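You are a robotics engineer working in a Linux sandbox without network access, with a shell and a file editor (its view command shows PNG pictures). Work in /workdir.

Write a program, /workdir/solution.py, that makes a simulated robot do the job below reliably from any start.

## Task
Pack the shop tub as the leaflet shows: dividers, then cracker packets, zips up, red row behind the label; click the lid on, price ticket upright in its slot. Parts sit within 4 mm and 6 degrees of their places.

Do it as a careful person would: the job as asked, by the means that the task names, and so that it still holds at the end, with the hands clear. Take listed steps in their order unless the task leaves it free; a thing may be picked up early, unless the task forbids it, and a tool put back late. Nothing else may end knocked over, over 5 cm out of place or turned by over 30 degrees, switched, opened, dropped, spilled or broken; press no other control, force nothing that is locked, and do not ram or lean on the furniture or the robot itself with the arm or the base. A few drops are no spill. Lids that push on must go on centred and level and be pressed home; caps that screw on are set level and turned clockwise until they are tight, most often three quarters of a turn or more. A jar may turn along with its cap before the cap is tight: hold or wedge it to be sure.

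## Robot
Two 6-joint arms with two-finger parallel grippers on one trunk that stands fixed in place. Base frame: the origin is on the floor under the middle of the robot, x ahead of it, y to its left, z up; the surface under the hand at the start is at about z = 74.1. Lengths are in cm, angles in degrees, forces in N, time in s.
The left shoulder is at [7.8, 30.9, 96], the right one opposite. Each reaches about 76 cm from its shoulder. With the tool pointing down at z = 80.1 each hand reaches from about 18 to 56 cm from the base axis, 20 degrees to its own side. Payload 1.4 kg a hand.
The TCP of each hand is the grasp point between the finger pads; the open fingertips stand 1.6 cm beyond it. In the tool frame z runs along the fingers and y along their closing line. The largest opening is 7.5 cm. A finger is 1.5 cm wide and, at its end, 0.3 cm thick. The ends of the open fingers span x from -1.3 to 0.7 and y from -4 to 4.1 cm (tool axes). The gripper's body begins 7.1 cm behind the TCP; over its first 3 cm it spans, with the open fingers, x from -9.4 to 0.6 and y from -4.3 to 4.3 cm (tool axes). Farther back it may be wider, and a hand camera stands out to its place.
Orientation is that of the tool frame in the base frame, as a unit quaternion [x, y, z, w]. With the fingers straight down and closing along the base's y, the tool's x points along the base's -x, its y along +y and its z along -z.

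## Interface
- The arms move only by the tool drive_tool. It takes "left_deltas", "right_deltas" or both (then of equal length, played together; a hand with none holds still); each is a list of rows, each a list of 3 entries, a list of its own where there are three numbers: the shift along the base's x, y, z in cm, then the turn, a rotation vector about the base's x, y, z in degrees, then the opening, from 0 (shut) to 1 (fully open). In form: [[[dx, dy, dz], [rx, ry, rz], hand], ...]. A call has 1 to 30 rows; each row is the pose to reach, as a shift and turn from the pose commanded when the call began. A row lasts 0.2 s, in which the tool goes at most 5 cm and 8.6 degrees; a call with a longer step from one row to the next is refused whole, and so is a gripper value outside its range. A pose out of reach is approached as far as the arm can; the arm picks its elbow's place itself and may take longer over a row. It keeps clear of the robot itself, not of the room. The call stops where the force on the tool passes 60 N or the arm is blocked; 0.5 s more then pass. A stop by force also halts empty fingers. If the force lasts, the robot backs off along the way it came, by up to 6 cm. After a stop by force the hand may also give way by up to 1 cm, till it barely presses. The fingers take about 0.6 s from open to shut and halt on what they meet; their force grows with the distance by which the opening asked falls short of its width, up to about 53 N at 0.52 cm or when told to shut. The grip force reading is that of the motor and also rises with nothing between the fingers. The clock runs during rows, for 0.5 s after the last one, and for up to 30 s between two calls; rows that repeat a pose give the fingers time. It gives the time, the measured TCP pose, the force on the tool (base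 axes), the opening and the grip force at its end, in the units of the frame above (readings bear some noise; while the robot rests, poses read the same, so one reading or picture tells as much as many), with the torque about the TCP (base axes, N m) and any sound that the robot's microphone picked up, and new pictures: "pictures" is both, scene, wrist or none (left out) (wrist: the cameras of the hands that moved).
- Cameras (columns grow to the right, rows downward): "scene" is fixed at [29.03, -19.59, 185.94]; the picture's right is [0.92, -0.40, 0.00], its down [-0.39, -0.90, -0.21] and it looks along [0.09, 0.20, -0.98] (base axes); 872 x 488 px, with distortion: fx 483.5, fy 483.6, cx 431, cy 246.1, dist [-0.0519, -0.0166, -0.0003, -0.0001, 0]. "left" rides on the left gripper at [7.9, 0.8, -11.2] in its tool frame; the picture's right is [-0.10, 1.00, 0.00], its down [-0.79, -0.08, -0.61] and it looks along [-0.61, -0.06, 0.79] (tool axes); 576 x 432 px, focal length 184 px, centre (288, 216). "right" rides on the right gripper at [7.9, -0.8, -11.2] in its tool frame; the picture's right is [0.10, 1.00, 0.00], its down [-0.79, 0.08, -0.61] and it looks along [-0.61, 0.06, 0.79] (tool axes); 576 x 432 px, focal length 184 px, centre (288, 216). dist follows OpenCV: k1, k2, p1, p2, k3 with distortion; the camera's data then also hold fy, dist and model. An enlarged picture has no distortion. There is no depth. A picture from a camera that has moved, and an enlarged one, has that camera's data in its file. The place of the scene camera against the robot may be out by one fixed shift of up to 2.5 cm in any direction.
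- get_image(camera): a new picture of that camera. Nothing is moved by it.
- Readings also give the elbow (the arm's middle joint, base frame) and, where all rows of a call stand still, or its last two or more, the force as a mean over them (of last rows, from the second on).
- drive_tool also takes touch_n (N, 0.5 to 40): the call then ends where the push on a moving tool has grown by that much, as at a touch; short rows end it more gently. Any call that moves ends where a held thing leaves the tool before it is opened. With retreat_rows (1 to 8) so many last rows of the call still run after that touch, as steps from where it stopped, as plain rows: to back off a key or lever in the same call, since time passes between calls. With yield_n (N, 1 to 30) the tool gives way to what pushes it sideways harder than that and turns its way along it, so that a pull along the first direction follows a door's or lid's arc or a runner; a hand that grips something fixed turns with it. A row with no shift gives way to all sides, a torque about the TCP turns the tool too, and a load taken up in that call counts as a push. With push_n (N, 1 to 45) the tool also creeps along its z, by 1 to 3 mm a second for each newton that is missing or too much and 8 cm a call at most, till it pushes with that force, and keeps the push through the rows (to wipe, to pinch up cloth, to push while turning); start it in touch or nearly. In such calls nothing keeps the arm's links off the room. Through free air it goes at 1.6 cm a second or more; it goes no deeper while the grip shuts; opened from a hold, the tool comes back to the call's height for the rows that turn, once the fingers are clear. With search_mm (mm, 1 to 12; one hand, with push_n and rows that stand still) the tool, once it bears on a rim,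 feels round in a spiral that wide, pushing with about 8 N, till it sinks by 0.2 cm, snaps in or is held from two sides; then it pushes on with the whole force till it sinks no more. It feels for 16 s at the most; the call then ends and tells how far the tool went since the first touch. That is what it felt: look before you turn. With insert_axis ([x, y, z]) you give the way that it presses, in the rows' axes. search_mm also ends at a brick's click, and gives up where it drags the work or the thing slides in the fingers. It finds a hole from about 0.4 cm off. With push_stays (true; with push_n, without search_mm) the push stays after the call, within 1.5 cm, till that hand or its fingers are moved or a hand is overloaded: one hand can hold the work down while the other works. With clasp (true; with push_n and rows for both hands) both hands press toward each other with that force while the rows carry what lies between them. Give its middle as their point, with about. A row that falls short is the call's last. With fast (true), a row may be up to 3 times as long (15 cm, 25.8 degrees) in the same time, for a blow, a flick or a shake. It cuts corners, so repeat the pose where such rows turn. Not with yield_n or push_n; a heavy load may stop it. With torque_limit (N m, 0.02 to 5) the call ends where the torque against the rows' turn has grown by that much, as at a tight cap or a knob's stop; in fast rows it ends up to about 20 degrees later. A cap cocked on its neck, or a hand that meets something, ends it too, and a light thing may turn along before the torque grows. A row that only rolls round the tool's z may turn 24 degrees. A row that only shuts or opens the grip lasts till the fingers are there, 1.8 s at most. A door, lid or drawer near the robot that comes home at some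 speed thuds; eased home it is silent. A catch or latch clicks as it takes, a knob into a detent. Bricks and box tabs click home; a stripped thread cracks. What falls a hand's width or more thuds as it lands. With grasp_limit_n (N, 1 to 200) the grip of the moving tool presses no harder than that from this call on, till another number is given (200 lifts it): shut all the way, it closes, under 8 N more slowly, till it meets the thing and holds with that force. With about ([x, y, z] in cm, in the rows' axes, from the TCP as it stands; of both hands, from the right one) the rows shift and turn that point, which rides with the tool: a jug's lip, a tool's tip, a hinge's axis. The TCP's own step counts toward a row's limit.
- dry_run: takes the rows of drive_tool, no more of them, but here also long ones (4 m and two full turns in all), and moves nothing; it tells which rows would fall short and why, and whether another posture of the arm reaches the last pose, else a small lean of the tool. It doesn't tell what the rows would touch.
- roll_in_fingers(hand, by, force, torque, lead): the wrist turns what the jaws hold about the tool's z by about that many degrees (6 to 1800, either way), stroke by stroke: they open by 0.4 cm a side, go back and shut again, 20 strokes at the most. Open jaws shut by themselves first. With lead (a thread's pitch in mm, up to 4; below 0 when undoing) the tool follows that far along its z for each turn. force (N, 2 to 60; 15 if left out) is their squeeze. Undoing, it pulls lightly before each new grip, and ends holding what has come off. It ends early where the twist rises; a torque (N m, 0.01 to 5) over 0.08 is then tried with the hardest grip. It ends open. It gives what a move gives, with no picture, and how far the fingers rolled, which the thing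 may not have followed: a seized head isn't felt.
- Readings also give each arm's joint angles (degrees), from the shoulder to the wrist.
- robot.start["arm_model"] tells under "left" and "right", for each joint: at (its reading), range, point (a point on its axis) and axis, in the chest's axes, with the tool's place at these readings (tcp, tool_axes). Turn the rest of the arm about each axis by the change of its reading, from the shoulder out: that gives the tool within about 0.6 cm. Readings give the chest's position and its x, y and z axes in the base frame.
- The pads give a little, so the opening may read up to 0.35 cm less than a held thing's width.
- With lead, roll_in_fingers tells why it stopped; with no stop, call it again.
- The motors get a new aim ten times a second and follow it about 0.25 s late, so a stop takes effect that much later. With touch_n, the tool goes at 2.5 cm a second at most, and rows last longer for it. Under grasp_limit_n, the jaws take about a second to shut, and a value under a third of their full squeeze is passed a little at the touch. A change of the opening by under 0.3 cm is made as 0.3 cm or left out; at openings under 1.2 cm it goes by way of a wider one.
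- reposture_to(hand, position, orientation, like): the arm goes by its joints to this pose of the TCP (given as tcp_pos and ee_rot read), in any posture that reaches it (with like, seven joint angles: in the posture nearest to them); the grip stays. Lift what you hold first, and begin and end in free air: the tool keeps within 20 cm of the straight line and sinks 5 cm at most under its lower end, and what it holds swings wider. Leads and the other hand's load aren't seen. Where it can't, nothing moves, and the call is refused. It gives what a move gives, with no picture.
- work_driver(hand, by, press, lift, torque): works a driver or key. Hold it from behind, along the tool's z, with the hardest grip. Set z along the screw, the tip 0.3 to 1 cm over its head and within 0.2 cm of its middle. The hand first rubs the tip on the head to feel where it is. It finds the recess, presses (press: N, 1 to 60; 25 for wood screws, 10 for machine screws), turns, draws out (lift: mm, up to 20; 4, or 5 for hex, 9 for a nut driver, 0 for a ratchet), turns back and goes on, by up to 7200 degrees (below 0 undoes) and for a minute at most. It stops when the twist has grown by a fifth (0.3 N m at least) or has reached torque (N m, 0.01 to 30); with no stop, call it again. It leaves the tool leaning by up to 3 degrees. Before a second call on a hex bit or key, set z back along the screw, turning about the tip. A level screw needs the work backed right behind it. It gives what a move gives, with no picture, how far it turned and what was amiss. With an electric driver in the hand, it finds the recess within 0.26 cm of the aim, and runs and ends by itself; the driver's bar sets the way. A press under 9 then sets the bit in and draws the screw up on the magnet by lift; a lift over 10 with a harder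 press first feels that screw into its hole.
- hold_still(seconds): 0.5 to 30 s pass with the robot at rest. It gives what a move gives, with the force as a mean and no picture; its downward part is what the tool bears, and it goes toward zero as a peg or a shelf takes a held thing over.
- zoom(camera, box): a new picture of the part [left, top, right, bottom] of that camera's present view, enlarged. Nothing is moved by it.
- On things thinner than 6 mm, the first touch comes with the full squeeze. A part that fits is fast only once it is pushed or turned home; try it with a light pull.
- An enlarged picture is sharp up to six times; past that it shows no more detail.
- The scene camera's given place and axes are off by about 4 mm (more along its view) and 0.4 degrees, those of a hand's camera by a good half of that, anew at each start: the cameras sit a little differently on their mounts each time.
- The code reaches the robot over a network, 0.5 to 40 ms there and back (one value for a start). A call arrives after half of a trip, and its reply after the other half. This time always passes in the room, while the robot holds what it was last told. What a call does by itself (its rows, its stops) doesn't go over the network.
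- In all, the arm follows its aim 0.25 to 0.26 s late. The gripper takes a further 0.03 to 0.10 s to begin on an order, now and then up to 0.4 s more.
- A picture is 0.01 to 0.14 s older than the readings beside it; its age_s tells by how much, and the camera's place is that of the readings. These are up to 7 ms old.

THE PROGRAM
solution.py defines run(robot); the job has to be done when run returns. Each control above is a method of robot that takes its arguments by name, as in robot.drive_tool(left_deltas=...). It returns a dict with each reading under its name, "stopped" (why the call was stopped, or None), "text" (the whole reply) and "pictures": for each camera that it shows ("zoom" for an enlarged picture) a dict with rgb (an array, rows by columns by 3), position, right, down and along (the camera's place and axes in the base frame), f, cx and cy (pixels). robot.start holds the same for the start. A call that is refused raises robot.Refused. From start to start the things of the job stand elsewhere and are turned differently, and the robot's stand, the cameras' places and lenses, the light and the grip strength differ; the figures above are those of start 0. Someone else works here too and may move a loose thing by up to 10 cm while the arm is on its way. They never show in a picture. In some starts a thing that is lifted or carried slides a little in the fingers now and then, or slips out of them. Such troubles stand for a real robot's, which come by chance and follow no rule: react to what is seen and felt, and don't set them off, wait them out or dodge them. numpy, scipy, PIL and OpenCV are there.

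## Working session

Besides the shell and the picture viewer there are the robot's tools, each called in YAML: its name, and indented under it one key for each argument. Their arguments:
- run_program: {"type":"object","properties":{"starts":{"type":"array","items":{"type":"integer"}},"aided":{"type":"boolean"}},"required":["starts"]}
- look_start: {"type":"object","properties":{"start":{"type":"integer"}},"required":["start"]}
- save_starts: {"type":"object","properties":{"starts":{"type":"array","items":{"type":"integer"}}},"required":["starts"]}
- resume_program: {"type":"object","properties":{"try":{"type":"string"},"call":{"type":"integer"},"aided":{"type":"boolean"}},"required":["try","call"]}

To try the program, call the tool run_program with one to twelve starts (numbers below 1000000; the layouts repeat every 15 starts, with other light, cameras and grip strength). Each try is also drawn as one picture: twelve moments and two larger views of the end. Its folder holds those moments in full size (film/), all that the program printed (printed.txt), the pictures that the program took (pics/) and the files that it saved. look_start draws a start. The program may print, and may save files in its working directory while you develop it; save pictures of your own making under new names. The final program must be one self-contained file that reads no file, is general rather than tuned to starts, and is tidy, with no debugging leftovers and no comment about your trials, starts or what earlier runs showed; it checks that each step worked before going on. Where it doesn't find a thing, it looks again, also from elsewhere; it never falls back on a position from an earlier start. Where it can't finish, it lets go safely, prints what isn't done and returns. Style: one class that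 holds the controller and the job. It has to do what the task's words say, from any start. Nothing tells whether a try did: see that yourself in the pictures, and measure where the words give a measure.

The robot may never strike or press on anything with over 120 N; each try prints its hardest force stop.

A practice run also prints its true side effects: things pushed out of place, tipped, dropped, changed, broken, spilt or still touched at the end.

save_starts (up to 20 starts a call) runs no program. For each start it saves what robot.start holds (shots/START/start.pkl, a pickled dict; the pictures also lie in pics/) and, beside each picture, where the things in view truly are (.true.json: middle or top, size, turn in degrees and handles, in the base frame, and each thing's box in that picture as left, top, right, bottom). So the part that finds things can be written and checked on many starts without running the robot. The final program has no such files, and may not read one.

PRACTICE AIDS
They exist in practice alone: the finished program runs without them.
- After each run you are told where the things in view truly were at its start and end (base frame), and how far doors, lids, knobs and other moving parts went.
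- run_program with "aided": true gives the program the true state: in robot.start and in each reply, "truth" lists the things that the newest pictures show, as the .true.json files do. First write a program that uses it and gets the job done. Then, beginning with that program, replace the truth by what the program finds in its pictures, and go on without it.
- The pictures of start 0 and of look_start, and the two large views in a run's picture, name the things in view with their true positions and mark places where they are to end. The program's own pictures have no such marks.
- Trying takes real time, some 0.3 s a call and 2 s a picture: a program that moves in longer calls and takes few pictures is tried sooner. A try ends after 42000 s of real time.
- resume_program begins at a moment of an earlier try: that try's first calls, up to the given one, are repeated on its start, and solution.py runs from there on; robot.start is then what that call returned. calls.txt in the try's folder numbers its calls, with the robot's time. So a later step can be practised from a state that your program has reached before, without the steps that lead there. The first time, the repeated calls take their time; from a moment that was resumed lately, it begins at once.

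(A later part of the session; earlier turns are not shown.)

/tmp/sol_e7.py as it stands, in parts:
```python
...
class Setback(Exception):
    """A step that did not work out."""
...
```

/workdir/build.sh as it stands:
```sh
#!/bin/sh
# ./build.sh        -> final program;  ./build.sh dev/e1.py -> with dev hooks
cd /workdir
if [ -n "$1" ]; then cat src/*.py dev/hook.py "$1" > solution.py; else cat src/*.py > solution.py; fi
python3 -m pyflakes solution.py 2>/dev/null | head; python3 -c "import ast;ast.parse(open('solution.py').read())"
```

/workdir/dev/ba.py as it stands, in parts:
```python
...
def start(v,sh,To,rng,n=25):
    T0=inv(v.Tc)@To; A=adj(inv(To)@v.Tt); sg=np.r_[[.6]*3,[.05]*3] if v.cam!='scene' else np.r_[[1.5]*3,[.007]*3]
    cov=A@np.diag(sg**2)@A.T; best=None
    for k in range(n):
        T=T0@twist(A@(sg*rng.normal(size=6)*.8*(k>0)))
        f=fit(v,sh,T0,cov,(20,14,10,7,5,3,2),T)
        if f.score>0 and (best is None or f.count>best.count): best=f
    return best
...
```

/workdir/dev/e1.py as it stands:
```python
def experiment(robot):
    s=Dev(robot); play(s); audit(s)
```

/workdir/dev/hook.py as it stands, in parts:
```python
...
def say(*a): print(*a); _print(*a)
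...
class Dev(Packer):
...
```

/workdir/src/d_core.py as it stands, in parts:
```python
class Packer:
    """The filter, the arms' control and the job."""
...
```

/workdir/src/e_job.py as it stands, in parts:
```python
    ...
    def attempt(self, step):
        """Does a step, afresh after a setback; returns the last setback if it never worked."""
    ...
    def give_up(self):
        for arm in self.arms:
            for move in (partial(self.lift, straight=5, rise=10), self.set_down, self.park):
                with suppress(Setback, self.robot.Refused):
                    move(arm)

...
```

resume_program:
  try: "141_start188"
  call: 927
  aided: true

```text
start 188: the program ran to its end; ended at 2064 s after 138 calls; force stops 0; side effects: none; picture: runs/145_start188/film.png
truly, at the start (base frame, cm): shop tub middle [53.6, -8.3, 78.6], turned -115.0 degrees; red cracker packet middle [47.3, -33.0, 78.6], turned -92.0 degrees; red cracker packet middle [57.4, -26.5, 78.6], turned -92.0 degrees; red cracker packet middle [42.2, -39.7, 78.6], turned -92.0 degrees; orange cracker packet middle [42.8, -25.9, 78.6], turned -92.0 degrees; orange cracker packet middle [56.8, -40.3, 78.6], turned -92.0 degrees; orange cracker packet middle [52.2, -33.2, 78.6], turned -92.0 degrees; green cracker packet middle [52.5, -26.3, 78.6], turned -92.0 degrees; green cracker packet middle [42.5, -32.8, 78.6], turned -92.0 degrees; green cracker packet middle [51.9, -40.1, 78.6], turned -92.0 degrees; white cracker packet middle [57.1, -33.4, 78.6], turned -92.0 degrees; white cracker packet middle [47.6, -26.1, 78.6], turned -92.0 degrees; white cracker packet middle [47.0, -39.9, 78.6], turned -92.0 degrees; short divider middle [55.2, 31.1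, 77.0], turned -123.0 degrees; short divider middle [57.3, 29.7, 77.0], turned -123.0 degrees; long divider middle [59.4, 28.3, 77.0], turned -123.0 degrees
truly, at the end (base frame, cm): shop tub middle [37.4, -0.6, 78.6], turned -90.0 degrees; red cracker packet middle [33.0, -0.8, 78.4], turned -90.0 degrees; red cracker packet middle [33.1, 5.5, 78.4], turned -90.0 degrees; red cracker packet middle [33.0, -6.9, 78.4], turned -90.0 degrees; orange cracker packet middle [35.8, -6.9, 78.4], turned 90.0 degrees; green cracker packet middle [38.9, -6.6, 78.4], turned 91.0 degrees; white cracker packet middle [41.9, -7.0, 78.4], turned -90.0 degrees; short divider middle [37.4, -3.8, 76.8], turned 180.0 degrees; short divider middle [37.4, 2.5, 76.8], turned 180.0 degrees; long divider middle [40.3, -0.7, 76.8], turned 90.0 degrees; long divider middle [37.4, -0.7, 76.8], turned 90.0 degrees; long divider middle [34.5, -0.6, 76.8], turned 90.0 degrees; price ticket middle [37.4, -0.5, 87.0], turned 90.0 degrees; shop tub lid middle [37.4, -0.6, 84.3], turned -90.0 degrees; divider stand middle [46.6, 29.3, 74.6], turned -122.0 degrees; bag rack middle [49.8, -33.1, 75.4], turned -92.0 degrees
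resume (np.float64(0.0), '141_start188', 'slip927')

AUDIT pac6 0.26 y1 t0; div5 0.16 y0 t0; tic1 0.18 y0 t0; lid1 0.15 y0 t0;
real 371 s
```

resume_program:
  try: "141_start194"
  call: 843
  aided: true

```text
start 194: the program ran to its end; ended at 1643 s after 94 calls; force stops 0; side effects: none; picture: runs/146_start194/film.png
truly, at the start (base frame, cm): shop tub middle [56.4, -9.2, 78.4], turned -86.0 degrees; red cracker packet middle [49.9, -40.4, 78.4], turned -99.0 degrees; red cracker packet middle [60.3, -35.2, 78.4], turned -99.0 degrees; red cracker packet middle [44.1, -46.3, 78.4], turned -99.0 degrees; orange cracker packet middle [46.3, -33.0, 78.4], turned -99.0 degrees; orange cracker packet middle [58.2, -48.6, 78.4], turned -99.0 degrees; orange cracker packet middle [54.6, -41.2, 78.4], turned -99.0 degrees; green cracker packet middle [55.6, -34.5, 78.4], turned -99.0 degrees; green cracker packet middle [45.2, -39.7, 78.4], turned -99.0 degrees; green cracker packet middle [53.5, -47.8, 78.4], turned -99.0 degrees; white cracker packet middle [59.3, -41.9, 78.4], turned -99.0 degrees; white cracker packet middle [51.0, -33.8, 78.4], turned -99.0 degrees; white cracker packet middle [48.8, -47.1, 78.4], turned -99.0 degrees; short divider middle [43.4, 23.3, 76.9], turned -79.0 degrees; short divider middle [45.8, 23.7, 76.9], turned -79.0 degrees; long divider middle [48.3, 24.2, 76.9], turned -79.0 degrees
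truly, at the end (base frame, cm): shop tub middle [38.5, -1.6, 78.4], turned -90.0 degrees; red cracker packet middle [34.3, -1.7, 78.3], turned -90.0 degrees; red cracker packet middle [34.2, 4.3, 78.3], turned -91.0 degrees; red cracker packet middle [34.3, -7.7, 78.3], turned -91.0 degrees; orange cracker packet middle [37.1, 4.4, 78.3], turned 89.0 degrees; green cracker packet middle [39.9, 4.4, 78.3], turned -90.0 degrees; white cracker packet middle [42.7, 4.4, 78.3], turned 89.0 degrees; short divider middle [38.5, -4.7, 76.7], turned 0.0 degrees; short divider middle [38.6, 1.4, 76.7], turned 0.0 degrees; long divider middle [41.4, -1.7, 76.7], turned -90.0 degrees; long divider middle [38.6, -1.6, 76.7], turned -91.0 degrees; long divider middle [35.7, -1.7, 76.7], turned -90.0 degrees; price ticket middle [38.5, -1.7, 86.6], turned -91.0 degrees; shop tub lid middle [38.5, -1.6, 84.0], turned -90.0 degrees; divider stand middle [47.1, 24.0, 74.6], turned -79.0 degrees
resume (np.float64(0.0), '141_start194', 'hunted843')

AUDIT pac8 0.25 y1 t0; div5 0.18 y1 t0; tic1 0.16 y1 t0; lid1 0.10 y0 t0;
real 230 s
```

```bash
cd /workdir; rm -rf runs/14[2-6]_*/pics runs/14[2-6]_*/[vo][0-9]* runs/14[1-6]_*/hunt[0-9]*; cat > dev/e9.py <<'EOF'
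class G(Dev):
    step=0
    def lower(s,part,*a):
        if part.name.startswith(s.which): raise Setback('test')
        return Dev.lower(s,part,*a)
def experiment(robot):
    s=G(robot); s.which='long' if robot.start['left_tcp_pos'][0]*100%2<1 else 'red'
    global print
    keep=print
    steps=list(s.steps())
    for i,(n,st) in enumerate(steps):
        r=Packer.attempt(s,st)
        if r: say('gave up at',n,r); s.give_up(); break
EOF
./build.sh dev/e9.py; du -sh /workdir
```

```text
4.1G	/workdir
```

run_program:
  starts: [0,1]
  aided: true

```text
start 0: the program ran to its end; ended at 356 s after 217 calls; force stops 0; side effects: none; picture: runs/147_start0/film.png
truly, at the start (base frame, cm): shop tub middle [52.2, 3.5, 78.8], turned -78.0 degrees; red cracker packet middle [49.8, -26.6, 78.8], turned -62.0 degrees; red cracker packet middle [55.0, -16.4, 78.8], turned -62.0 degrees; red cracker packet middle [48.8, -34.6, 78.8], turned -62.0 degrees; orange cracker packet middle [42.7, -22.9, 78.8], turned -62.0 degrees; orange cracker packet middle [61.1, -28.1, 78.8], turned -62.0 degrees; orange cracker packet middle [53.9, -24.4, 78.8], turned -62.0 degrees; green cracker packet middle [50.9, -18.6, 78.8], turned -62.0 degrees; green cracker packet middle [45.7, -28.7, 78.8], turned -62.0 degrees; green cracker packet middle [57.0, -30.3, 78.8], turned -62.0 degrees; white cracker packet middle [58.0, -22.3, 78.8], turned -62.0 degrees; white cracker packet middle [46.8, -20.8, 78.8], turned -62.0 degrees; white cracker packet middle [52.9, -32.4, 78.8], turned -62.0 degrees; short divider middle [42.7, 33.9, 77.2], turned -127.0 degrees; short divider middle [44.6, 32.5, 77.2], turned -127.0 degrees; long divider middle [46.5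, 31.0, 77.2], turned -127.0 degrees
truly, at the end (base frame, cm): shop tub middle [38.3, -1.4, 78.8], turned -89.0 degrees; red cracker packet middle [49.8, -26.6, 78.8], turned -62.0 degrees; red cracker packet middle [55.0, -16.4, 78.8], turned -62.0 degrees; red cracker packet middle [48.8, -0.1, 78.2], turned 89.0 degrees; orange cracker packet middle [42.7, -22.9, 78.8], turned -62.0 degrees; orange cracker packet middle [61.1, -28.1, 78.8], turned -62.0 degrees; orange cracker packet middle [53.9, -24.4, 78.8], turned -62.0 degrees; green cracker packet middle [50.9, -18.6, 78.8], turned -62.0 degrees; green cracker packet middle [45.7, -28.7, 78.8], turned -62.0 degrees; green cracker packet middle [57.0, -30.3, 78.8], turned -62.0 degrees; white cracker packet middle [58.0, -22.3, 78.8], turned -62.0 degrees; white cracker packet middle [46.8, -20.8, 78.8], turned -62.0 degrees; white cracker packet middle [52.9, -32.4, 78.8], turned -62.0 degrees; short divider middle [38.3, -4.3, 77.0], turned -179.0 degrees; short divider middle [38.3, 1.6, 77.0], turned -179.0 degrees; long divider middle [41.1, -1.4, 77.0], turned 90.0 degrees
gave up at red packet test
SLIP at step 0 red packet t 346.3 [48.16  0.2  74.4  89.7 ]
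real 453 s

start 1: the program ran to its end; ended at 379 s after 234 calls; force stops 0; side effects: none; picture: runs/147_start1/film.png
truly, at the start (base frame, cm): shop tub middle [57.2, 0.9, 78.8], turned -120.0 degrees; red cracker packet middle [51.0, -24.9, 78.8], turned -131.0 degrees; red cracker packet middle [62.4, -26.0, 78.8], turned -131.0 degrees; red cracker packet middle [43.1, -26.9, 78.8], turned -131.0 degrees; orange cracker packet middle [51.8, -16.8, 78.8], turned -131.0 degrees; orange cracker packet middle [53.7, -36.0, 78.8], turned -131.0 degrees; orange cracker packet middle [54.5, -28.0, 78.8], turned -131.0 degrees; green cracker packet middle [58.9, -22.9, 78.8], turned -131.0 degrees; green cracker packet middle [47.5, -21.9, 78.8], turned -131.0 degrees; green cracker packet middle [50.2, -33.0, 78.8], turned -131.0 degrees; white cracker packet middle [58.1, -31.0, 78.8], turned -131.0 degrees; white cracker packet middle [55.3, -19.9, 78.8], turned -131.0 degrees; white cracker packet middle [46.7, -29.9, 78.8], turned -131.0 degrees; short divider middle [49.8, 27.1, 77.3], turned -83.0 degrees; short divider middle [52.3, 27.4, 77.3], turned -83.0 degrees; long divider middle [54.7, 27.7, 77.3], turned -83.0 degrees
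truly, at the end (base frame, cm): shop tub middle [39.0, -1.7, 78.8], turned -92.0 degrees; red cracker packet middle [51.0, -24.9, 78.8], turned -131.0 degrees; red cracker packet middle [62.4, -26.0, 78.8], turned -131.0 degrees; red cracker packet middle [41.0, -18.2, 78.2], turned -150.0 degrees; orange cracker packet middle [51.8, -16.8, 78.8], turned -131.0 degrees; orange cracker packet middle [53.7, -36.0, 78.8], turned -131.0 degrees; orange cracker packet middle [54.5, -28.0, 78.8], turned -131.0 degrees; green cracker packet middle [58.9, -22.9, 78.8], turned -131.0 degrees; green cracker packet middle [47.5, -21.9, 78.8], turned -131.0 degrees; green cracker packet middle [50.2, -33.0, 78.8], turned -131.0 degrees; white cracker packet middle [58.1, -31.0, 78.8], turned -131.0 degrees; white cracker packet middle [55.3, -19.9, 78.8], turned -131.0 degrees; white cracker packet middle [46.7, -29.9, 78.8], turned -131.0 degrees; short divider middle [38.9, -4.7, 77.1], turned -2.0 degrees; short divider middle [39.1, 1.3, 77.1], turned -2.0 degrees; long divider middle [41.8, -1.8, 77.1], turned -92.0 degrees
gave up at red packet test
SLIP at step 0 red packet t 372.1 [  39.95  -18.09   74.13 -149.86]
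real 504 s
```

```bash
cd /workdir; rm -rf runs/147_*/pics runs/147_*/[vo][0-9]*; ./build.sh; awk 'length>120{print FILENAME": "FNR}' solution.py; python3 dev/lint.py | tail -2; grep -n -i -E "pickle|open\(|debug|trial|start [0-9]" solution.py; head -40 solution.py; tail -18 solution.py
```

```text
undefined {'trouble', 'wait', 'pace', 'exact'}
2020 lines
"""Packs the shop tub: dividers, cracker packets, lid and price ticket.

Every thing is an edge model that is fitted to the hand cameras' pictures. One Kalman filter holds
the places of the things together with the arms' hidden errors, so each look also calibrates the
arm that took it. Lengths are in cm at the things' nominal size; their common scale is estimated.
"""
from contextlib import suppress
from functools import partial
from itertools import product
from types import SimpleNamespace as Record

import cv2
import numpy as np
from scipy.ndimage import gaussian_filter, gaussian_filter1d, map_coordinates
from scipy.spatial import ConvexHull
from scipy.spatial.distance import cdist
from scipy.spatial.transform import Rotation

U, V, W = np.eye(3)
ZERO = np.zeros(3)
DEG = np.pi / 180
ORIGIN = np.array([45., 0., 74.])
JOINTS, BENT = [0, 1, 3, 4, 5, 6], 55
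OPEN, EMPTY, GENTLE = 7.5, .025, 1.5
TIP, TIP_CORNERS = 1.6, np.array([-1.3, .7])
SWING = np.arange(-42, 43, 6)
SIDE_POST, FRONT_POST, FAR_POST = (28, 25, 106, -34, 42), (15, 12, 104, -70, 30), (28, 47, 106, 20, 30)


# ---------------------------------------------------------------- geometry

def frame(rotation=np.eye(3), position=ZERO):
    pose = np.eye(4)
    pose[:3, :3], pose[:3, 3] = rotation, position
    return pose


def inverse(pose):
    return frame(pose[:3, :3].T, -pose[:3, :3].T @ pose[:3, 3])

                return
        print('The tub is packed, its lid is on and the ticket stands in its slot.')


class Setback(Exception):
    """A step that did not work out."""


class OutOfReach(Setback):
    """A thing stands where the hand cannot take it."""


class Slipped(Setback):
    """A thing has left the fingers."""


def run(robot):
    Packer(robot).work()
```

run_program:
  starts: [200,201,202,203,204,205,206,207,208,209,213,214]

```text
start 200: the program ran to its end; ended at 860 s after 568 calls; force stops 0; side effects: none; picture: runs/148_start200/film.png
truly, at the start (base frame, cm): shop tub middle [56.7, -12.3, 79.4], turned -128.0 degrees; red cracker packet middle [40.5, -39.0, 79.4], turned -72.0 degrees; red cracker packet middle [47.8, -29.2, 79.4], turned -72.0 degrees; red cracker packet middle [37.9, -47.2, 79.4], turned -72.0 degrees; orange cracker packet middle [33.6, -33.8, 79.4], turned -72.0 degrees; orange cracker packet middle [52.2, -42.7, 79.4], turned -72.0 degrees; orange cracker packet middle [45.3, -37.5, 79.4], turned -72.0 degrees; green cracker packet middle [43.1, -30.7, 79.4], turned -72.0 degrees; green cracker packet middle [35.8, -40.5, 79.4], turned -72.0 degrees; green cracker packet middle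 [47.4, -44.2, 79.4], turned -72.0 degrees; white cracker packet middle [50.0, -35.9, 79.4], turned -72.0 degrees; white cracker packet middle [38.4, -32.2, 79.4], turned -72.0 degrees; white cracker packet middle [42.7, -45.7, 79.4], turned -72.0 degrees; short divider middle [46.0, 25.1, 77.7], turned -128.0 degrees; short divider middle [48.1, 23.5, 77.7], turned -128.0 degrees; long divider middle [50.1, 21.9, 77.7], turned -128.0 degrees
truly, at the end (base frame, cm): shop tub middle [37.9, -0.9, 79.4], turned -89.0 degrees; red cracker packet middle [33.4, -1.0, 79.2], turned 91.0 degrees; red cracker packet middle [33.2, 5.4, 79.2], turned -89.0 degrees; red cracker packet middle [33.5, -7.2, 79.2], turned 91.0 degrees; orange cracker packet middle [36.6, -7.3, 79.2], turned -89.0 degrees; green cracker packet middle [39.6, -7.2, 79.2], turned 91.0 degrees; white cracker packet middle [42.6, -7.3, 79.2], turned -89.0 degrees; short divider middle [37.9, -4.1, 77.5], turned -180.0 degrees; short divider middle [37.8, 2.3, 77.5], turned -180.0 degrees; long divider middle [40.9, -0.9, 77.5], turned 91.0 degrees; long divider middle [37.9, -0.9, 77.5], turned 91.0 degrees; long divider middle [34.9, -0.9, 77.5], turned -89.0 degrees; price ticket middle [38.0, -0.8, 87.9], turned 92.0 degrees; shop tub lid middle [37.9, -0.9, 85.1], turned -89.0 degrees; bag rack middle [42.9, -38.2, 76.2], turned -72.0 degrees; divider stand middle [49.1, 22.6, 75.3], turned -128.0 degrees
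The tub is packed, its lid is on and the ticket stands in its slot.

start 201: the program ran to its end; ended at 873 s after 588 calls; force stops 0; side effects: none; picture: runs/148_start201/film.png
truly, at the start (base frame, cm): shop tub middle [58.0, -6.0, 79.6], turned -117.0 degrees; red cracker packet middle [50.3, -31.1, 79.6], turned -129.0 degrees; red cracker packet middle [62.1, -31.9, 79.6], turned -129.0 degrees; red cracker packet middle [42.2, -33.4, 79.6], turned -129.0 degrees; orange cracker packet middle [50.9, -22.7, 79.6], turned -129.0 degrees; orange cracker packet middle [53.4, -42.5, 79.6], turned -129.0 degrees; orange cracker packet middle [54.0, -34.2, 79.6], turned -129.0 degrees; green cracker packet middle [58.4, -28.9, 79.6], turned -129.0 degrees; green cracker packet middle [46.5, -28.1, 79.6], turned -129.0 degrees; green cracker packet middle [49.7, -39.5, 79.6], turned -129.0 degrees; white cracker packet middle [57.8, -37.2, 79.6], turned -129.0 degrees; white cracker packet middle [54.6, -25.8, 79.6], turned -129.0 degrees; white cracker packet middle [45.9, -36.4, 79.6], turned -129.0 degrees; short divider middle [48.2, 20.0, 78.0], turned -78.0 degrees; short divider middle [50.7, 20.5, 78.0], turned -78.0 degrees; long divider middle [53.1, 21.0, 78.0], turned -78.0 degrees
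truly, at the end (base frame, cm): shop tub middle [37.5, -1.8, 79.6], turned -91.0 degrees; red cracker packet middle [33.0, -1.9, 79.4], turned -90.0 degrees; red cracker packet middle [33.1, 4.3, 79.4], turned -90.0 degrees; red cracker packet middle [33.2, -8.0, 79.4], turned -91.0 degrees; orange cracker packet middle [36.1, -8.0, 79.4], turned -91.0 degrees; orange cracker packet middle [36.2, 4.3, 79.4], turned -91.0 degrees; orange cracker packet middle [36.0, -1.9, 79.4], turned -91.0 degrees; green cracker packet middle [38.9, -1.9, 79.4], turned -91.0 degrees; green cracker packet middle [38.9, -8.0, 79.4], turned -90.0 degrees; green cracker packet middle [39.1, 4.2, 79.4], turned -91.0 degrees; white cracker packet middle [42.0, 4.3, 79.4], turned -91.0 degrees; white cracker packet middle [41.8, -8.1, 79.4], turned -91.0 degrees; white cracker packet middle [41.8, -1.9, 79.4], turned -90.0 degrees; short divider middle [37.5, -4.9, 77.8], turned -1.0 degrees; short divider middle [37.5, 1.3, 77.8], turned -1.0 degrees; long divider middle [40.4, -1.8, 77.8], turned -91.0 degrees
The tub is packed, its lid is on and the ticket stands in its slot.

start 202: the program ran to its end; ended at 1163 s after 723 calls; force stops 0; side effects: none; picture: runs/148_start202/film.png
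truly, at the start (base frame, cm): shop tub middle [51.4, 5.0, 78.2], turned -84.0 degrees; red cracker packet middle [43.1, -22.9, 78.2], turned -105.0 degrees; red cracker packet middle [54.0, -18.8, 78.2], turned -105.0 degrees; red cracker packet middle [36.8, -28.1, 78.2], turned -105.0 degrees; orange cracker packet middle [40.3, -15.1, 78.2], turned -105.0 degrees; orange cracker packet middle [50.6, -31.8, 78.2], turned -105.0 degrees; orange cracker packet middle [47.7, -24.1, 78.2], turned -105.0 degrees; green cracker packet middle [49.5, -17.6, 78.2], turned -105.0 degrees; green cracker packet middle [38.6, -21.6, 78.2], turned -105.0 degrees; green cracker packet middle [46.0, -30.6, 78.2], turned -105.0 degrees; white cracker packet middle [52.3, -25.3, 78.2], turned -105.0 degrees; white cracker packet middle [44.9, -16.4, 78.2], turned -105.0 degrees; white cracker packet middle [41.4, -29.4, 78.2], turned -105.0 degrees; short divider middle [40.0, 38.5, 76.7], turned -85.0 degrees; short divider middle [42.5, 38.7, 76.7], turned -85.0 degrees; long divider middle [44.9, 39.0, 76.7], turned -85.0 degrees
truly, at the end (base frame, cm): shop tub middle [35.9, 0.5, 78.2], turned -90.0 degrees; red cracker packet middle [31.5, 0.4, 78.1], turned -90.0 degrees; red cracker packet middle [31.7, 6.5, 78.1], turned -90.0 degrees; red cracker packet middle [31.7, -5.6, 78.1], turned -90.0 degrees; orange cracker packet middle [34.6, -5.6, 78.1], turned -90.0 degrees; orange cracker packet middle [34.5, 6.4, 78.1], turned -90.0 degrees; orange cracker packet middle [34.5, 0.5, 78.1], turned -89.0 degrees; green cracker packet middle [37.4, 0.4, 78.1], turned -90.0 degrees; green cracker packet middle [37.5, -5.5, 78.1], turned -89.0 degrees; green cracker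 packet middle [37.5, 6.6, 78.1], turned -90.0 degrees; white cracker packet middle [40.3, 6.6, 78.1], turned -90.0 degrees; white cracker packet middle [40.2, -5.8, 78.1], turned -90.0 degrees; white cracker packet middle [40.4, 0.6, 78.1], turned -90.0 degrees; short divider middle [35.9, -2.5, 76.5], turned 0.0 degrees; short divider middle [35.9, 3.6, 76.5], turned 0.0 degrees; long divider middle [38.7, 0.6, 76.5], turned -90.0 degrees
The tub is packed, its lid is on and the ticket stands in its slot.

start 203: the program ran to its end; ended at 898 s after 603 calls; force stops 0; side effects: none; picture: runs/148_start203/film.png
truly, at the start (base frame, cm): shop tub middle [53.6, -8.3, 78.6], turned -115.0 degrees; red cracker packet middle [47.3, -33.0, 78.6], turned -92.0 degrees; red cracker packet middle [57.4, -26.5, 78.6], turned -92.0 degrees; red cracker packet middle [42.2, -39.7, 78.6], turned -92.0 degrees; orange cracker packet middle [42.8, -25.9, 78.6], turned -92.0 degrees; orange cracker packet middle [56.8, -40.3, 78.6], turned -92.0 degrees; orange cracker packet middle [52.2, -33.2, 78.6], turned -92.0 degrees; green cracker packet middle [52.5, -26.3, 78.6], turned -92.0 degrees; green cracker packet middle [42.5, -32.8, 78.6], turned -92.0 degrees; green cracker packet middle [51.9, -40.1, 78.6], turned -92.0 degrees; white cracker packet middle [57.1, -33.4, 78.6], turned -92.0 degrees; white cracker packet middle [47.6, -26.1, 78.6], turned -92.0 degrees; white cracker packet middle [47.0, -39.9, 78.6], turned -92.0 degrees; short divider middle [55.2, 31.1, 77.0], turned -123.0 degrees; short divider middle [57.3, 29.7, 77.0], turned -123.0 degrees; long divider middle [59.4, 28.3, 77.0], turned -123.0 degrees
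truly, at the end (base frame, cm): shop tub middle [36.9, -0.7, 78.6], turned -89.0 degrees; red cracker packet middle [32.6, -1.1, 78.4], turned -89.0 degrees; red cracker packet middle [32.5, 5.3, 78.4], turned -89.0 degrees; red cracker packet middle [32.8, -7.2, 78.4], turned -89.0 degrees; orange cracker packet middle [35.6, -7.0, 78.4], turned -89.0 degrees; orange cracker packet middle [35.4, 5.4, 78.4], turned 91.0 degrees; orange cracker packet middle [35.5, -0.9, 78.4], turned -89.0 degrees; green cracker packet middle [38.4, -0.8, 78.4], turned -89.0 degrees; green cracker packet middle [38.4, -7.0, 78.4], turned -89.0 degrees; white cracker packet middle [41.3, 5.4, 78.4], turned -89.0 degrees; white cracker packet middle [41.5, -7.0, 78.4], turned -89.0 degrees; short divider middle [36.9, -3.9, 76.8], turned -179.0 degrees; short divider middle [36.8, 2.4, 76.8], turned -179.0 degrees; long divider middle [39.8, -0.7, 76.8], turned 91.0 degrees; long divider middle [36.9, -0.7, 76.8], turned 91.0 degrees; long divider middle [34.0, -0.8, 76.8], turned 91.0 degrees
The tub is packed, its lid is on and the ticket stands in its slot.

start 204: the program ran to its end; ended at 953 s after 598 calls; force stops 0; side effects: none; picture: runs/148_start204/film.png
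truly, at the start (base frame, cm): shop tub middle [57.0, -10.2, 78.5], turned -76.0 degrees; red cracker packet middle [47.0, -38.2, 78.5], turned -68.0 degrees; red cracker packet middle [53.6, -28.0, 78.5], turned -68.0 degrees; red cracker packet middle [45.0, -46.7, 78.5], turned -68.0 degrees; orange cracker packet middle [39.7, -33.5, 78.5], turned -68.0 degrees; orange cracker packet middle [58.9, -41.1, 78.5], turned -68.0 degrees; orange cracker packet middle [51.6, -36.4, 78.5], turned -68.0 degrees; green cracker packet middle [49.0, -29.8, 78.5], turned -68.0 degrees; green cracker packet middle [42.4, -40.1, 78.5], turned -68.0 degrees; green cracker packet middle [54.2, -43.0, 78.5], turned -68.0 degrees; white cracker packet middle [56.2, -34.5, 78.5], turned -68.0 degrees; white cracker packet middle [44.3, -31.7, 78.5], turned -68.0 degrees; white cracker packet middle [49.6, -44.8, 78.5], turned -68.0 degrees; short divider middle [50.4, 17.6, 76.8], turned -126.0 degrees; short divider middle [52.5, 16.1, 76.8], turned -126.0 degrees; long divider middle [54.6, 14.6, 76.8], turned -126.0 degrees
truly, at the end (base frame, cm): shop tub middle [36.1, -1.2, 78.5], turned -88.0 degrees; red cracker packet middle [31.7, -1.5, 78.3], turned 92.0 degrees; red cracker packet middle [31.5, 4.9, 78.3], turned -88.0 degrees; red cracker packet middle [31.8, -7.7, 78.3], turned 92.0 degrees; orange cracker packet middle [34.8, -7.6, 78.3], turned 92.0 degrees; orange cracker packet middle [34.4, 5.0, 78.3], turned 92.0 degrees; orange cracker packet middle [34.6, -1.3, 78.3], turned 92.0 degrees; green cracker packet middle [37.7, -1.2, 78.3], turned -88.0 degrees; green cracker packet middle [37.9, -7.5, 78.3], turned 92.0 degrees; green cracker packet middle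 [37.4, 5.1, 78.3], turned 92.0 degrees; white cracker packet middle [40.4, 5.3, 78.3], turned 92.0 degrees; white cracker packet middle [40.9, -7.5, 78.3], turned -88.0 degrees; short divider middle [36.2, -4.4, 76.6], turned 2.0 degrees; short divider middle [35.9, 1.9, 76.6], turned 2.0 degrees; long divider middle [39.1, -1.2, 76.6], turned -88.0 degrees; long divider middle [36.1, -1.2, 76.6], turned 92.0 degrees
The tub is packed, its lid is on and the ticket stands in its slot.

start 205: the program ran to its end; ended at 1010 s after 632 calls; force stops 0; side effects: none; picture: runs/148_start205/film.png
truly, at the start (base frame, cm): shop tub middle [55.3, -2.6, 79.5], turned -88.0 degrees; red cracker packet middle [49.8, -26.5, 79.5], turned -92.0 degrees; red cracker packet middle [59.4, -20.2, 79.5], turned -92.0 degrees; red cracker packet middle [44.9, -33.0, 79.5], turned -92.0 degrees; orange cracker packet middle [45.4, -19.7, 79.5], turned -92.0 degrees; orange cracker packet middle [58.9, -33.5, 79.5], turned -92.0 degrees; orange cracker packet middle [54.5, -26.7, 79.5], turned -92.0 degrees; green cracker packet middle [54.7, -20.1, 79.5], turned -92.0 degrees; green cracker packet middle [45.2, -26.4, 79.5], turned -92.0 degrees; green cracker packet middle [54.3, -33.3, 79.5], turned -92.0 degrees; white cracker packet middle [59.2, -26.8, 79.5], turned -92.0 degrees; white cracker packet middle [50.1, -19.9, 79.5], turned -92.0 degrees; white cracker packet middle [49.6, -33.1, 79.5], turned -92.0 degrees; short divider middle [45.1, 32.4, 77.9], turned -76.0 degrees; short divider middle [47.5, 33.0, 77.9], turned -76.0 degrees; long divider middle [49.8, 33.5, 77.9], turned -76.0 degrees
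truly, at the end (base frame, cm): shop tub middle [39.2, -2.0, 79.5], turned -90.0 degrees; red cracker packet middle [34.9, -1.9, 79.3], turned -89.0 degrees; red cracker packet middle [34.8, 4.2, 79.3], turned -90.0 degrees; red cracker packet middle [34.8, -7.8, 79.3], turned -90.0 degrees; orange cracker packet middle [37.7, -7.8, 79.3], turned -90.0 degrees; orange cracker packet middle [37.7, 4.2, 79.3], turned -90.0 degrees; orange cracker packet middle [37.7, -1.8, 79.3], turned -89.0 degrees; green cracker packet middle [40.5, -1.8, 79.3], turned -89.0 degrees; green cracker packet middle [40.6, -7.8, 79.3], turned 91.0 degrees; white cracker packet middle [43.3, 4.2, 79.3], turned -89.0 degrees; white cracker packet middle [43.4, -7.8, 79.3], turned -89.0 degrees; short divider middle [39.1, -5.0, 77.8], turned 0.0 degrees; short divider middle [39.1, 1.0, 77.8], turned 0.0 degrees; long divider middle [42.0, -2.0, 77.8], turned -90.0 degrees; long divider middle [39.2, -2.0, 77.8], turned -90.0 degrees; long divider middle [36.4, -2.1, 77.8], turned -90.0 degrees
The tub is packed, its lid is on and the ticket stands in its slot.

start 206: the program ran to its end; ended at 3607 s after 1541 calls; force stops 0; side effects: none; picture: runs/148_start206/film.png
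truly, at the start (base frame, cm): shop tub middle [54.2, 1.6, 77.8], turned -74.0 degrees; red cracker packet middle [50.9, -23.7, 77.8], turned -105.0 degrees; red cracker packet middle [61.6, -19.6, 77.8], turned -105.0 degrees; red cracker packet middle [44.8, -28.9, 77.8], turned -105.0 degrees; orange cracker packet middle [48.1, -16.1, 77.8], turned -105.0 degrees; orange cracker packet middle [58.3, -32.4, 77.8], turned -105.0 degrees; orange cracker packet middle [55.4, -24.9, 77.8], turned -105.0 degrees; green cracker packet middle [57.1, -18.5, 77.8], turned -105.0 degrees; green cracker packet middle [46.4, -22.5, 77.8], turned -105.0 degrees; green cracker packet middle [53.8, -31.3, 77.8], turned -105.0 degrees; white cracker packet middle [60.0, -26.0, 77.8], turned -105.0 degrees; white cracker packet middle [52.6, -17.3, 77.8], turned -105.0 degrees; white cracker packet middle [49.3, -30.1, 77.8], turned -105.0 degrees; short divider middle [36.8, 26.3, 76.3], turned -71.0 degrees; short divider middle [39.1, 27.0, 76.3], turned -71.0 degrees; long divider middle [41.4, 27.8, 76.3], turned -71.0 degrees
truly, at the end (base frame, cm): shop tub middle [42.5, 2.5, 77.8], turned -94.0 degrees; red cracker packet middle [50.9, -23.7, 77.8], turned -105.0 degrees; red cracker packet middle [61.6, -19.6, 77.8], turned -105.0 degrees; red cracker packet middle [44.8, -28.9, 77.8], turned -105.0 degrees; orange cracker packet middle [48.1, -16.1, 77.8], turned -105.0 degrees; orange cracker packet middle [58.3, -32.4, 77.8], turned -105.0 degrees; orange cracker packet middle [55.4, -24.9, 77.8], turned -105.0 degrees; green cracker packet middle [57.1, -18.5, 77.8], turned -105.0 degrees; green cracker packet middle [46.4, -22.5, 77.8], turned -105.0 degrees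; green cracker packet middle [53.8, -31.3, 77.8], turned -105.0 degrees; white cracker packet middle [60.0, -26.0, 77.8], turned -105.0 degrees; white cracker packet middle [52.6, -17.3, 77.8], turned -105.0 degrees; white cracker packet middle [49.3, -30.1, 77.8], turned -105.0 degrees; short divider middle [40.9, 3.2, 73.6], turned -101.0 degrees; short divider middle [39.1, 27.0, 76.3], turned -71.0 degrees; long divider middle [41.4, 27.8, 76.3], turned -71.0 degrees
Stopped: the short divider has fallen and could not be picked up. Not done: short divider, short divider, long divider, long divider, long divider, red packet, red packet, red packet, orange packet, orange packet, orange packet, green packet, green packet, green packet, white packet, white packet, white packet, tray back in its place, lid, ticket, rack back in its place, left hand clear, right hand clear.

start 207: the program ran to its end; ended at 902 s after 614 calls; force stops 0; side effects: none; picture: runs/148_start207/film.png
truly, at the start (base frame, cm): shop tub middle [52.6, 11.1, 79.6], turned -80.0 degrees; red cracker packet middle [53.4, -13.5, 79.6], turned -93.0 degrees; red cracker packet middle [63.2, -7.2, 79.6], turned -93.0 degrees; red cracker packet middle [48.3, -20.1, 79.6], turned -93.0 degrees; orange cracker packet middle [48.9, -6.6, 79.6], turned -93.0 degrees; orange cracker packet middle [62.6, -20.7, 79.6], turned -93.0 degrees; orange cracker packet middle [58.1, -13.7, 79.6], turned -93.0 degrees; green cracker packet middle [58.4, -7.0, 79.6], turned -93.0 degrees; green cracker packet middle [48.6, -13.3, 79.6], turned -93.0 degrees; green cracker packet middle [57.8, -20.5, 79.6], turned -93.0 degrees; white cracker packet middle [62.9, -14.0, 79.6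], turned -93.0 degrees; white cracker packet middle [53.7, -6.8, 79.6], turned -93.0 degrees; white cracker packet middle [53.1, -20.3, 79.6], turned -93.0 degrees; short divider middle [38.2, 49.0, 78.1], turned -87.0 degrees; short divider middle [40.7, 49.1, 78.1], turned -87.0 degrees; long divider middle [43.1, 49.2, 78.1], turned -87.0 degrees
truly, at the end (base frame, cm): shop tub middle [36.2, -1.1, 79.6], turned -90.0 degrees; red cracker packet middle [31.8, -1.2, 79.4], turned -91.0 degrees; red cracker packet middle [32.1, 4.8, 79.4], turned -90.0 degrees; red cracker packet middle [31.9, -7.0, 79.4], turned -90.0 degrees; orange cracker packet middle [34.6, -7.2, 79.4], turned -91.0 degrees; orange cracker packet middle [35.0, 4.8, 79.4], turned 89.0 degrees; orange cracker packet middle [34.9, -1.3, 79.4], turned -91.0 degrees; green cracker packet middle [37.6, -1.2, 79.4], turned -90.0 degrees; green cracker packet middle [37.4, -7.0, 79.4], turned -90.0 degrees; green cracker packet middle [37.5, 5.0, 79.4], turned -91.0 degrees; white cracker packet middle [40.5, 4.7, 79.4], turned -91.0 degrees; white cracker packet middle [40.6, -7.4, 79.4], turned -90.0 degrees; white cracker packet middle [40.5, -1.2, 79.4], turned -91.0 degrees; short divider middle [36.2, -4.2, 77.9], turned 180.0 degrees; short divider middle [36.2, 1.9, 77.9], turned 180.0 degrees; long divider middle [39.0, -1.1, 77.9], turned 89.0 degrees
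The tub is packed, its lid is on and the ticket stands in its slot.

start 208: the program ran to its end; ended at 833 s after 569 calls; force stops 0; side effects: none; picture: runs/148_start208/film.png
truly, at the start (base frame, cm): shop tub middle [51.0, 13.4, 78.6], turned -70.0 degrees; red cracker packet middle [52.2, -12.2, 78.6], turned -95.0 degrees; red cracker packet middle [62.2, -6.4, 78.6], turned -95.0 degrees; red cracker packet middle [46.8, -18.4, 78.6], turned -95.0 degrees; orange cracker packet middle [48.1, -5.1, 78.6], turned -95.0 degrees; orange cracker packet middle [60.9, -19.7, 78.6], turned -95.0 degrees; orange cracker packet middle [56.9, -12.6, 78.6], turned -95.0 degrees; green cracker packet middle [57.5, -6.0, 78.6], turned -95.0 degrees; green cracker packet middle [47.5, -11.7, 78.6], turned -95.0 degrees; green cracker packet middle [56.2, -19.3, 78.6], turned -95.0 degrees; white cracker packet middle [61.6, -13.1, 78.6], turned -95.0 degrees; white cracker packet middle [52.8, -5.5, 78.6], turned -95.0 degrees; white cracker packet middle [51.5, -18.8, 78.6], turned -95.0 degrees; short divider middle [39.7, 33.7, 77.0], turned -65.0 degrees; short divider middle [41.9, 34.7, 77.0], turned -65.0 degrees; long divider middle [44.1, 35.8, 77.0], turned -65.0 degrees
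truly, at the end (base frame, cm): shop tub middle [37.8, -1.1, 78.6], turned -89.0 degrees; red cracker packet middle [33.5, -1.3, 78.4], turned -89.0 degrees; red cracker packet middle [33.5, 4.8, 78.4], turned -88.0 degrees; red cracker packet middle [33.6, -7.2, 78.4], turned -89.0 degrees; orange cracker packet middle [36.4, -7.2, 78.4], turned -89.0 degrees; orange cracker packet middle [36.2, 4.8, 78.4], turned 91.0 degrees; orange cracker packet middle [36.3, -1.1, 78.4], turned -89.0 degrees; green cracker packet middle [39.3, -7.2, 78.4], turned -89.0 degrees; green cracker packet middle [39.0, 4.7, 78.4], turned -89.0 degrees; white cracker packet middle [42.1, -7.3, 78.4], turned -88.0 degrees; white cracker packet middle [42.1, -1.1, 78.4], turned -89.0 degrees; short divider middle [37.8, -4.2, 76.8], turned 1.0 degrees; short divider middle [37.7, 1.9, 76.8], turned 1.0 degrees; long divider middle [40.6, -1.1, 76.8], turned -89.0 degrees; long divider middle [37.7, -1.2, 76.8], turned -90.0 degrees; long divider middle [35.0, -1.2, 76.8], turned -89.0 degrees
The tub is packed, its lid is on and the ticket stands in its slot.

start 209: the program ran to its end; ended at 783 s after 555 calls; force stops 0; side effects: none; picture: runs/148_start209/film.png
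truly, at the start (base frame, cm): shop tub middle [56.4, -9.2, 78.4], turned -86.0 degrees; red cracker packet middle [49.9, -40.4, 78.4], turned -99.0 degrees; red cracker packet middle [60.3, -35.2, 78.4], turned -99.0 degrees; red cracker packet middle [44.1, -46.3, 78.4], turned -99.0 degrees; orange cracker packet middle [46.3, -33.0, 78.4], turned -99.0 degrees; orange cracker packet middle [58.2, -48.6, 78.4], turned -99.0 degrees; orange cracker packet middle [54.6, -41.2, 78.4], turned -99.0 degrees; green cracker packet middle [55.6, -34.5, 78.4], turned -99.0 degrees; green cracker packet middle [45.2, -39.7, 78.4], turned -99.0 degrees; green cracker packet middle [53.5, -47.8, 78.4], turned -99.0 degrees; white cracker packet middle [59.3, -41.9, 78.4], turned -99.0 degrees; white cracker packet middle [51.0, -33.8, 78.4], turned -99.0 degrees; white cracker packet middle [48.8, -47.1, 78.4], turned -99.0 degrees; short divider middle [43.4, 23.3, 76.9], turned -79.0 degrees; short divider middle [45.8, 23.7, 76.9], turned -79.0 degrees; long divider middle [48.3, 24.2, 76.9], turned -79.0 degrees
truly, at the end (base frame, cm): shop tub middle [38.4, -1.3, 78.4], turned -90.0 degrees; red cracker packet middle [34.0, -1.3, 78.3], turned -89.0 degrees; red cracker packet middle [34.1, 4.6, 78.3], turned -89.0 degrees; red cracker packet middle [34.1, -7.3, 78.3], turned -90.0 degrees; orange cracker packet middle [37.1, -7.5, 78.3], turned -90.0 degrees; green cracker packet middle [39.9, -1.2, 78.3], turned -90.0 degrees; green cracker packet middle [40.0, -7.4, 78.3], turned -90.0 degrees; white cracker packet middle [42.7, -7.4, 78.3], turned -90.0 degrees; short divider middle [38.4, -4.3, 76.7], turned 1.0 degrees; short divider middle [38.4, 1.7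, 76.7], turned 1.0 degrees; long divider middle [41.2, -1.2, 76.7], turned -90.0 degrees; long divider middle [38.4, -1.3, 76.7], turned -90.0 degrees; long divider middle [35.6, -1.3, 76.7], turned -90.0 degrees; price ticket middle [38.4, -1.2, 86.6], turned -89.0 degrees; shop tub lid middle [38.4, -1.3, 84.0], turned -90.0 degrees; divider stand middle [47.0, 24.0, 74.6], turned -79.0 degrees
The tub is packed, its lid is on and the ticket stands in its slot.

start 213: the program ran to its end; ended at 882 s after 614 calls; force stops 0; side effects: none; picture: runs/148_start213/film.png
truly, at the start (base frame, cm): shop tub middle [57.9, 5.0, 78.4], turned -95.0 degrees; red cracker packet middle [50.2, -17.9, 78.4], turned -96.0 degrees; red cracker packet middle [60.8, -12.0, 78.4], turned -96.0 degrees; red cracker packet middle [44.5, -24.4, 78.4], turned -96.0 degrees; orange cracker packet middle [46.0, -10.4, 78.4], turned -96.0 degrees; orange cracker packet middle [59.3, -26.0, 78.4], turned -96.0 degrees; orange cracker packet middle [55.1, -18.5, 78.4], turned -96.0 degrees; green cracker packet middle [55.9, -11.5, 78.4], turned -96.0 degrees; green cracker packet middle [45.3, -17.4, 78.4], turned -96.0 degrees; green cracker packet middle [54.4, -25.5, 78.4], turned -96.0 degrees; white cracker packet middle [60.1, -19.0, 78.4], turned -96.0 degrees; white cracker packet middle [51.0, -10.9, 78.4], turned -96.0 degrees; white cracker packet middle [49.5, -24.9, 78.4], turned -96.0 degrees; short divider middle [45.9, 32.4, 76.8], turned -118.0 degrees; short divider middle [48.2, 31.2, 76.8], turned -118.0 degrees; long divider middle [50.4, 30.0, 76.8], turned -118.0 degrees
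truly, at the end (base frame, cm): shop tub middle [34.7, -1.0, 78.4], turned -90.0 degrees; red cracker packet middle [30.3, -1.1, 78.2], turned -90.0 degrees; red cracker packet middle [30.1, -7.4, 78.2], turned -90.0 degrees; orange cracker packet middle [33.2, -7.3, 78.2], turned -90.0 degrees; orange cracker packet middle [33.3, 5.3, 78.2], turned -90.0 degrees; orange cracker packet middle [33.3, -1.1, 78.2], turned -90.0 degrees; green cracker packet middle [36.4, -7.3, 78.2], turned -91.0 degrees; green cracker packet middle [36.3, 5.2, 78.2], turned -90.0 degrees; white cracker packet middle [39.2, -7.5, 78.2], turned -90.0 degrees; white cracker packet middle [39.3, -1.0, 78.2], turned -90.0 degrees; short divider middle [34.7, -4.2, 76.6], turned -180.0 degrees; short divider middle [34.7, 2.2, 76.6], turned 0.0 degrees; long divider middle [37.7, -1.0, 76.6], turned -90.0 degrees; long divider middle [34.8, -1.0, 76.6], turned -90.0 degrees; long divider middle [31.7, -1.0, 76.6], turned -90.0 degrees; price ticket middle [34.8, -0.9, 86.9], turned 90.0 degrees
The tub is packed, its lid is on and the ticket stands in its slot.

start 214: the program ran to its end; ended at 970 s after 617 calls; force stops 0; side effects: none; picture: runs/148_start214/film.png
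truly, at the start (base frame, cm): shop tub middle [53.6, -2.4, 78.6], turned -71.0 degrees; red cracker packet middle [53.7, -30.5, 78.6], turned -60.0 degrees; red cracker packet middle [58.5, -19.9, 78.6], turned -60.0 degrees; red cracker packet middle [53.0, -38.7, 78.6], turned -60.0 degrees; orange cracker packet middle [46.3, -27.1, 78.6], turned -60.0 degrees; orange cracker packet middle [65.3, -31.5, 78.6], turned -60.0 degrees; orange cracker packet middle [57.8, -28.1, 78.6], turned -60.0 degrees; green cracker packet middle [54.5, -22.3, 78.6], turned -60.0 degrees; green cracker packet middle [49.7, -32.9, 78.6], turned -60.0 degrees; green cracker packet middle [61.2, -33.9, 78.6], turned -60.0 degrees; white cracker packet middle [61.9, -25.7, 78.6], turned -60.0 degrees; white cracker packet middle [50.4, -24.7, 78.6], turned -60.0 degrees; white cracker packet middle [57.1, -36.3, 78.6], turned -60.0 degrees; short divider middle [42.9, 23.7, 77.1], turned -74.0 degrees; short divider middle [45.3, 24.4, 77.1], turned -74.0 degrees; long divider middle [47.7, 25.1, 77.1], turned -74.0 degrees
truly, at the end (base frame, cm): shop tub middle [38.6, -0.7, 78.6], turned -90.0 degrees; red cracker packet middle [34.3, -0.7, 78.4], turned 91.0 degrees; red cracker packet middle [34.3, 5.3, 78.4], turned 91.0 degrees; red cracker packet middle [34.4, -6.9, 78.4], turned 90.0 degrees; orange cracker packet middle [37.2, -6.9, 78.4], turned -90.0 degrees; orange cracker packet middle [37.2, 5.3, 78.4], turned 91.0 degrees; orange cracker packet middle [37.2, -0.8, 78.4], turned 91.0 degrees; green cracker packet middle [40.1, -0.9, 78.4], turned -89.0 degrees; green cracker packet middle [40.0, -6.8, 78.4], turned 91.0 degrees; green cracker packet middle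 [39.8, 5.2, 78.4], turned 90.0 degrees; white cracker packet middle [42.8, -6.8, 78.4], turned -89.0 degrees; white cracker packet middle [42.9, -0.7, 78.4], turned 91.0 degrees; short divider middle [38.7, -3.8, 76.9], turned 0.0 degrees; short divider middle [38.6, 2.3, 76.9], turned 0.0 degrees; long divider middle [41.4, -0.8, 76.9], turned -90.0 degrees; long divider middle [38.6, -0.8, 76.9], turned -90.0 degrees
The tub is packed, its lid is on and the ticket stands in its slot.
```

```bash
cd /workdir; cp solution.py final_148.py; ls runs/148_start201 runs/148_start201/film | head -30; du -sh runs/148_* | tr '\n' ' '; for r in runs/148_*; do echo $r $(grep -c "left the tool" $r/calls.txt); done; head -5 runs/148_start206/calls.txt | cut -c1-250
```

```text
runs/148_start201:
calls.txt
film
film.png
pics
printed.txt
solution.py

runs/148_start201/film:
00_0s.png
01_43s.png
02_72s.png
03_111s.png
04_165s.png
05_205s.png
06_288s.png
07_362s.png
08_500s.png
09_684s.png
10_766s.png
11_873s.png
92M	runs/148_start200 86M	runs/148_start201 112M	runs/148_start202 91M	runs/148_start203 88M	runs/148_start204 100M	runs/148_start205 155M	runs/148_start206 83M	runs/148_start207 89M	runs/148_start208 92M	runs/148_start209 99M	runs/148_start213 81M	runs/148_start214 runs/148_start200 0
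runs/148_start201 0
runs/148_start202 0
runs/148_start203 0
runs/148_start204 0
runs/148_start205 0
runs/148_start206 0
runs/148_start207 0
runs/148_start208 0
runs/148_start209 0
runs/148_start213 0
runs/148_start214 0
1 4.2 s drive_tool
2 7.2 s drive_tool
3 9.8 s drive_tool
4 9.8 s zoom
5 11.0 s zoom
```

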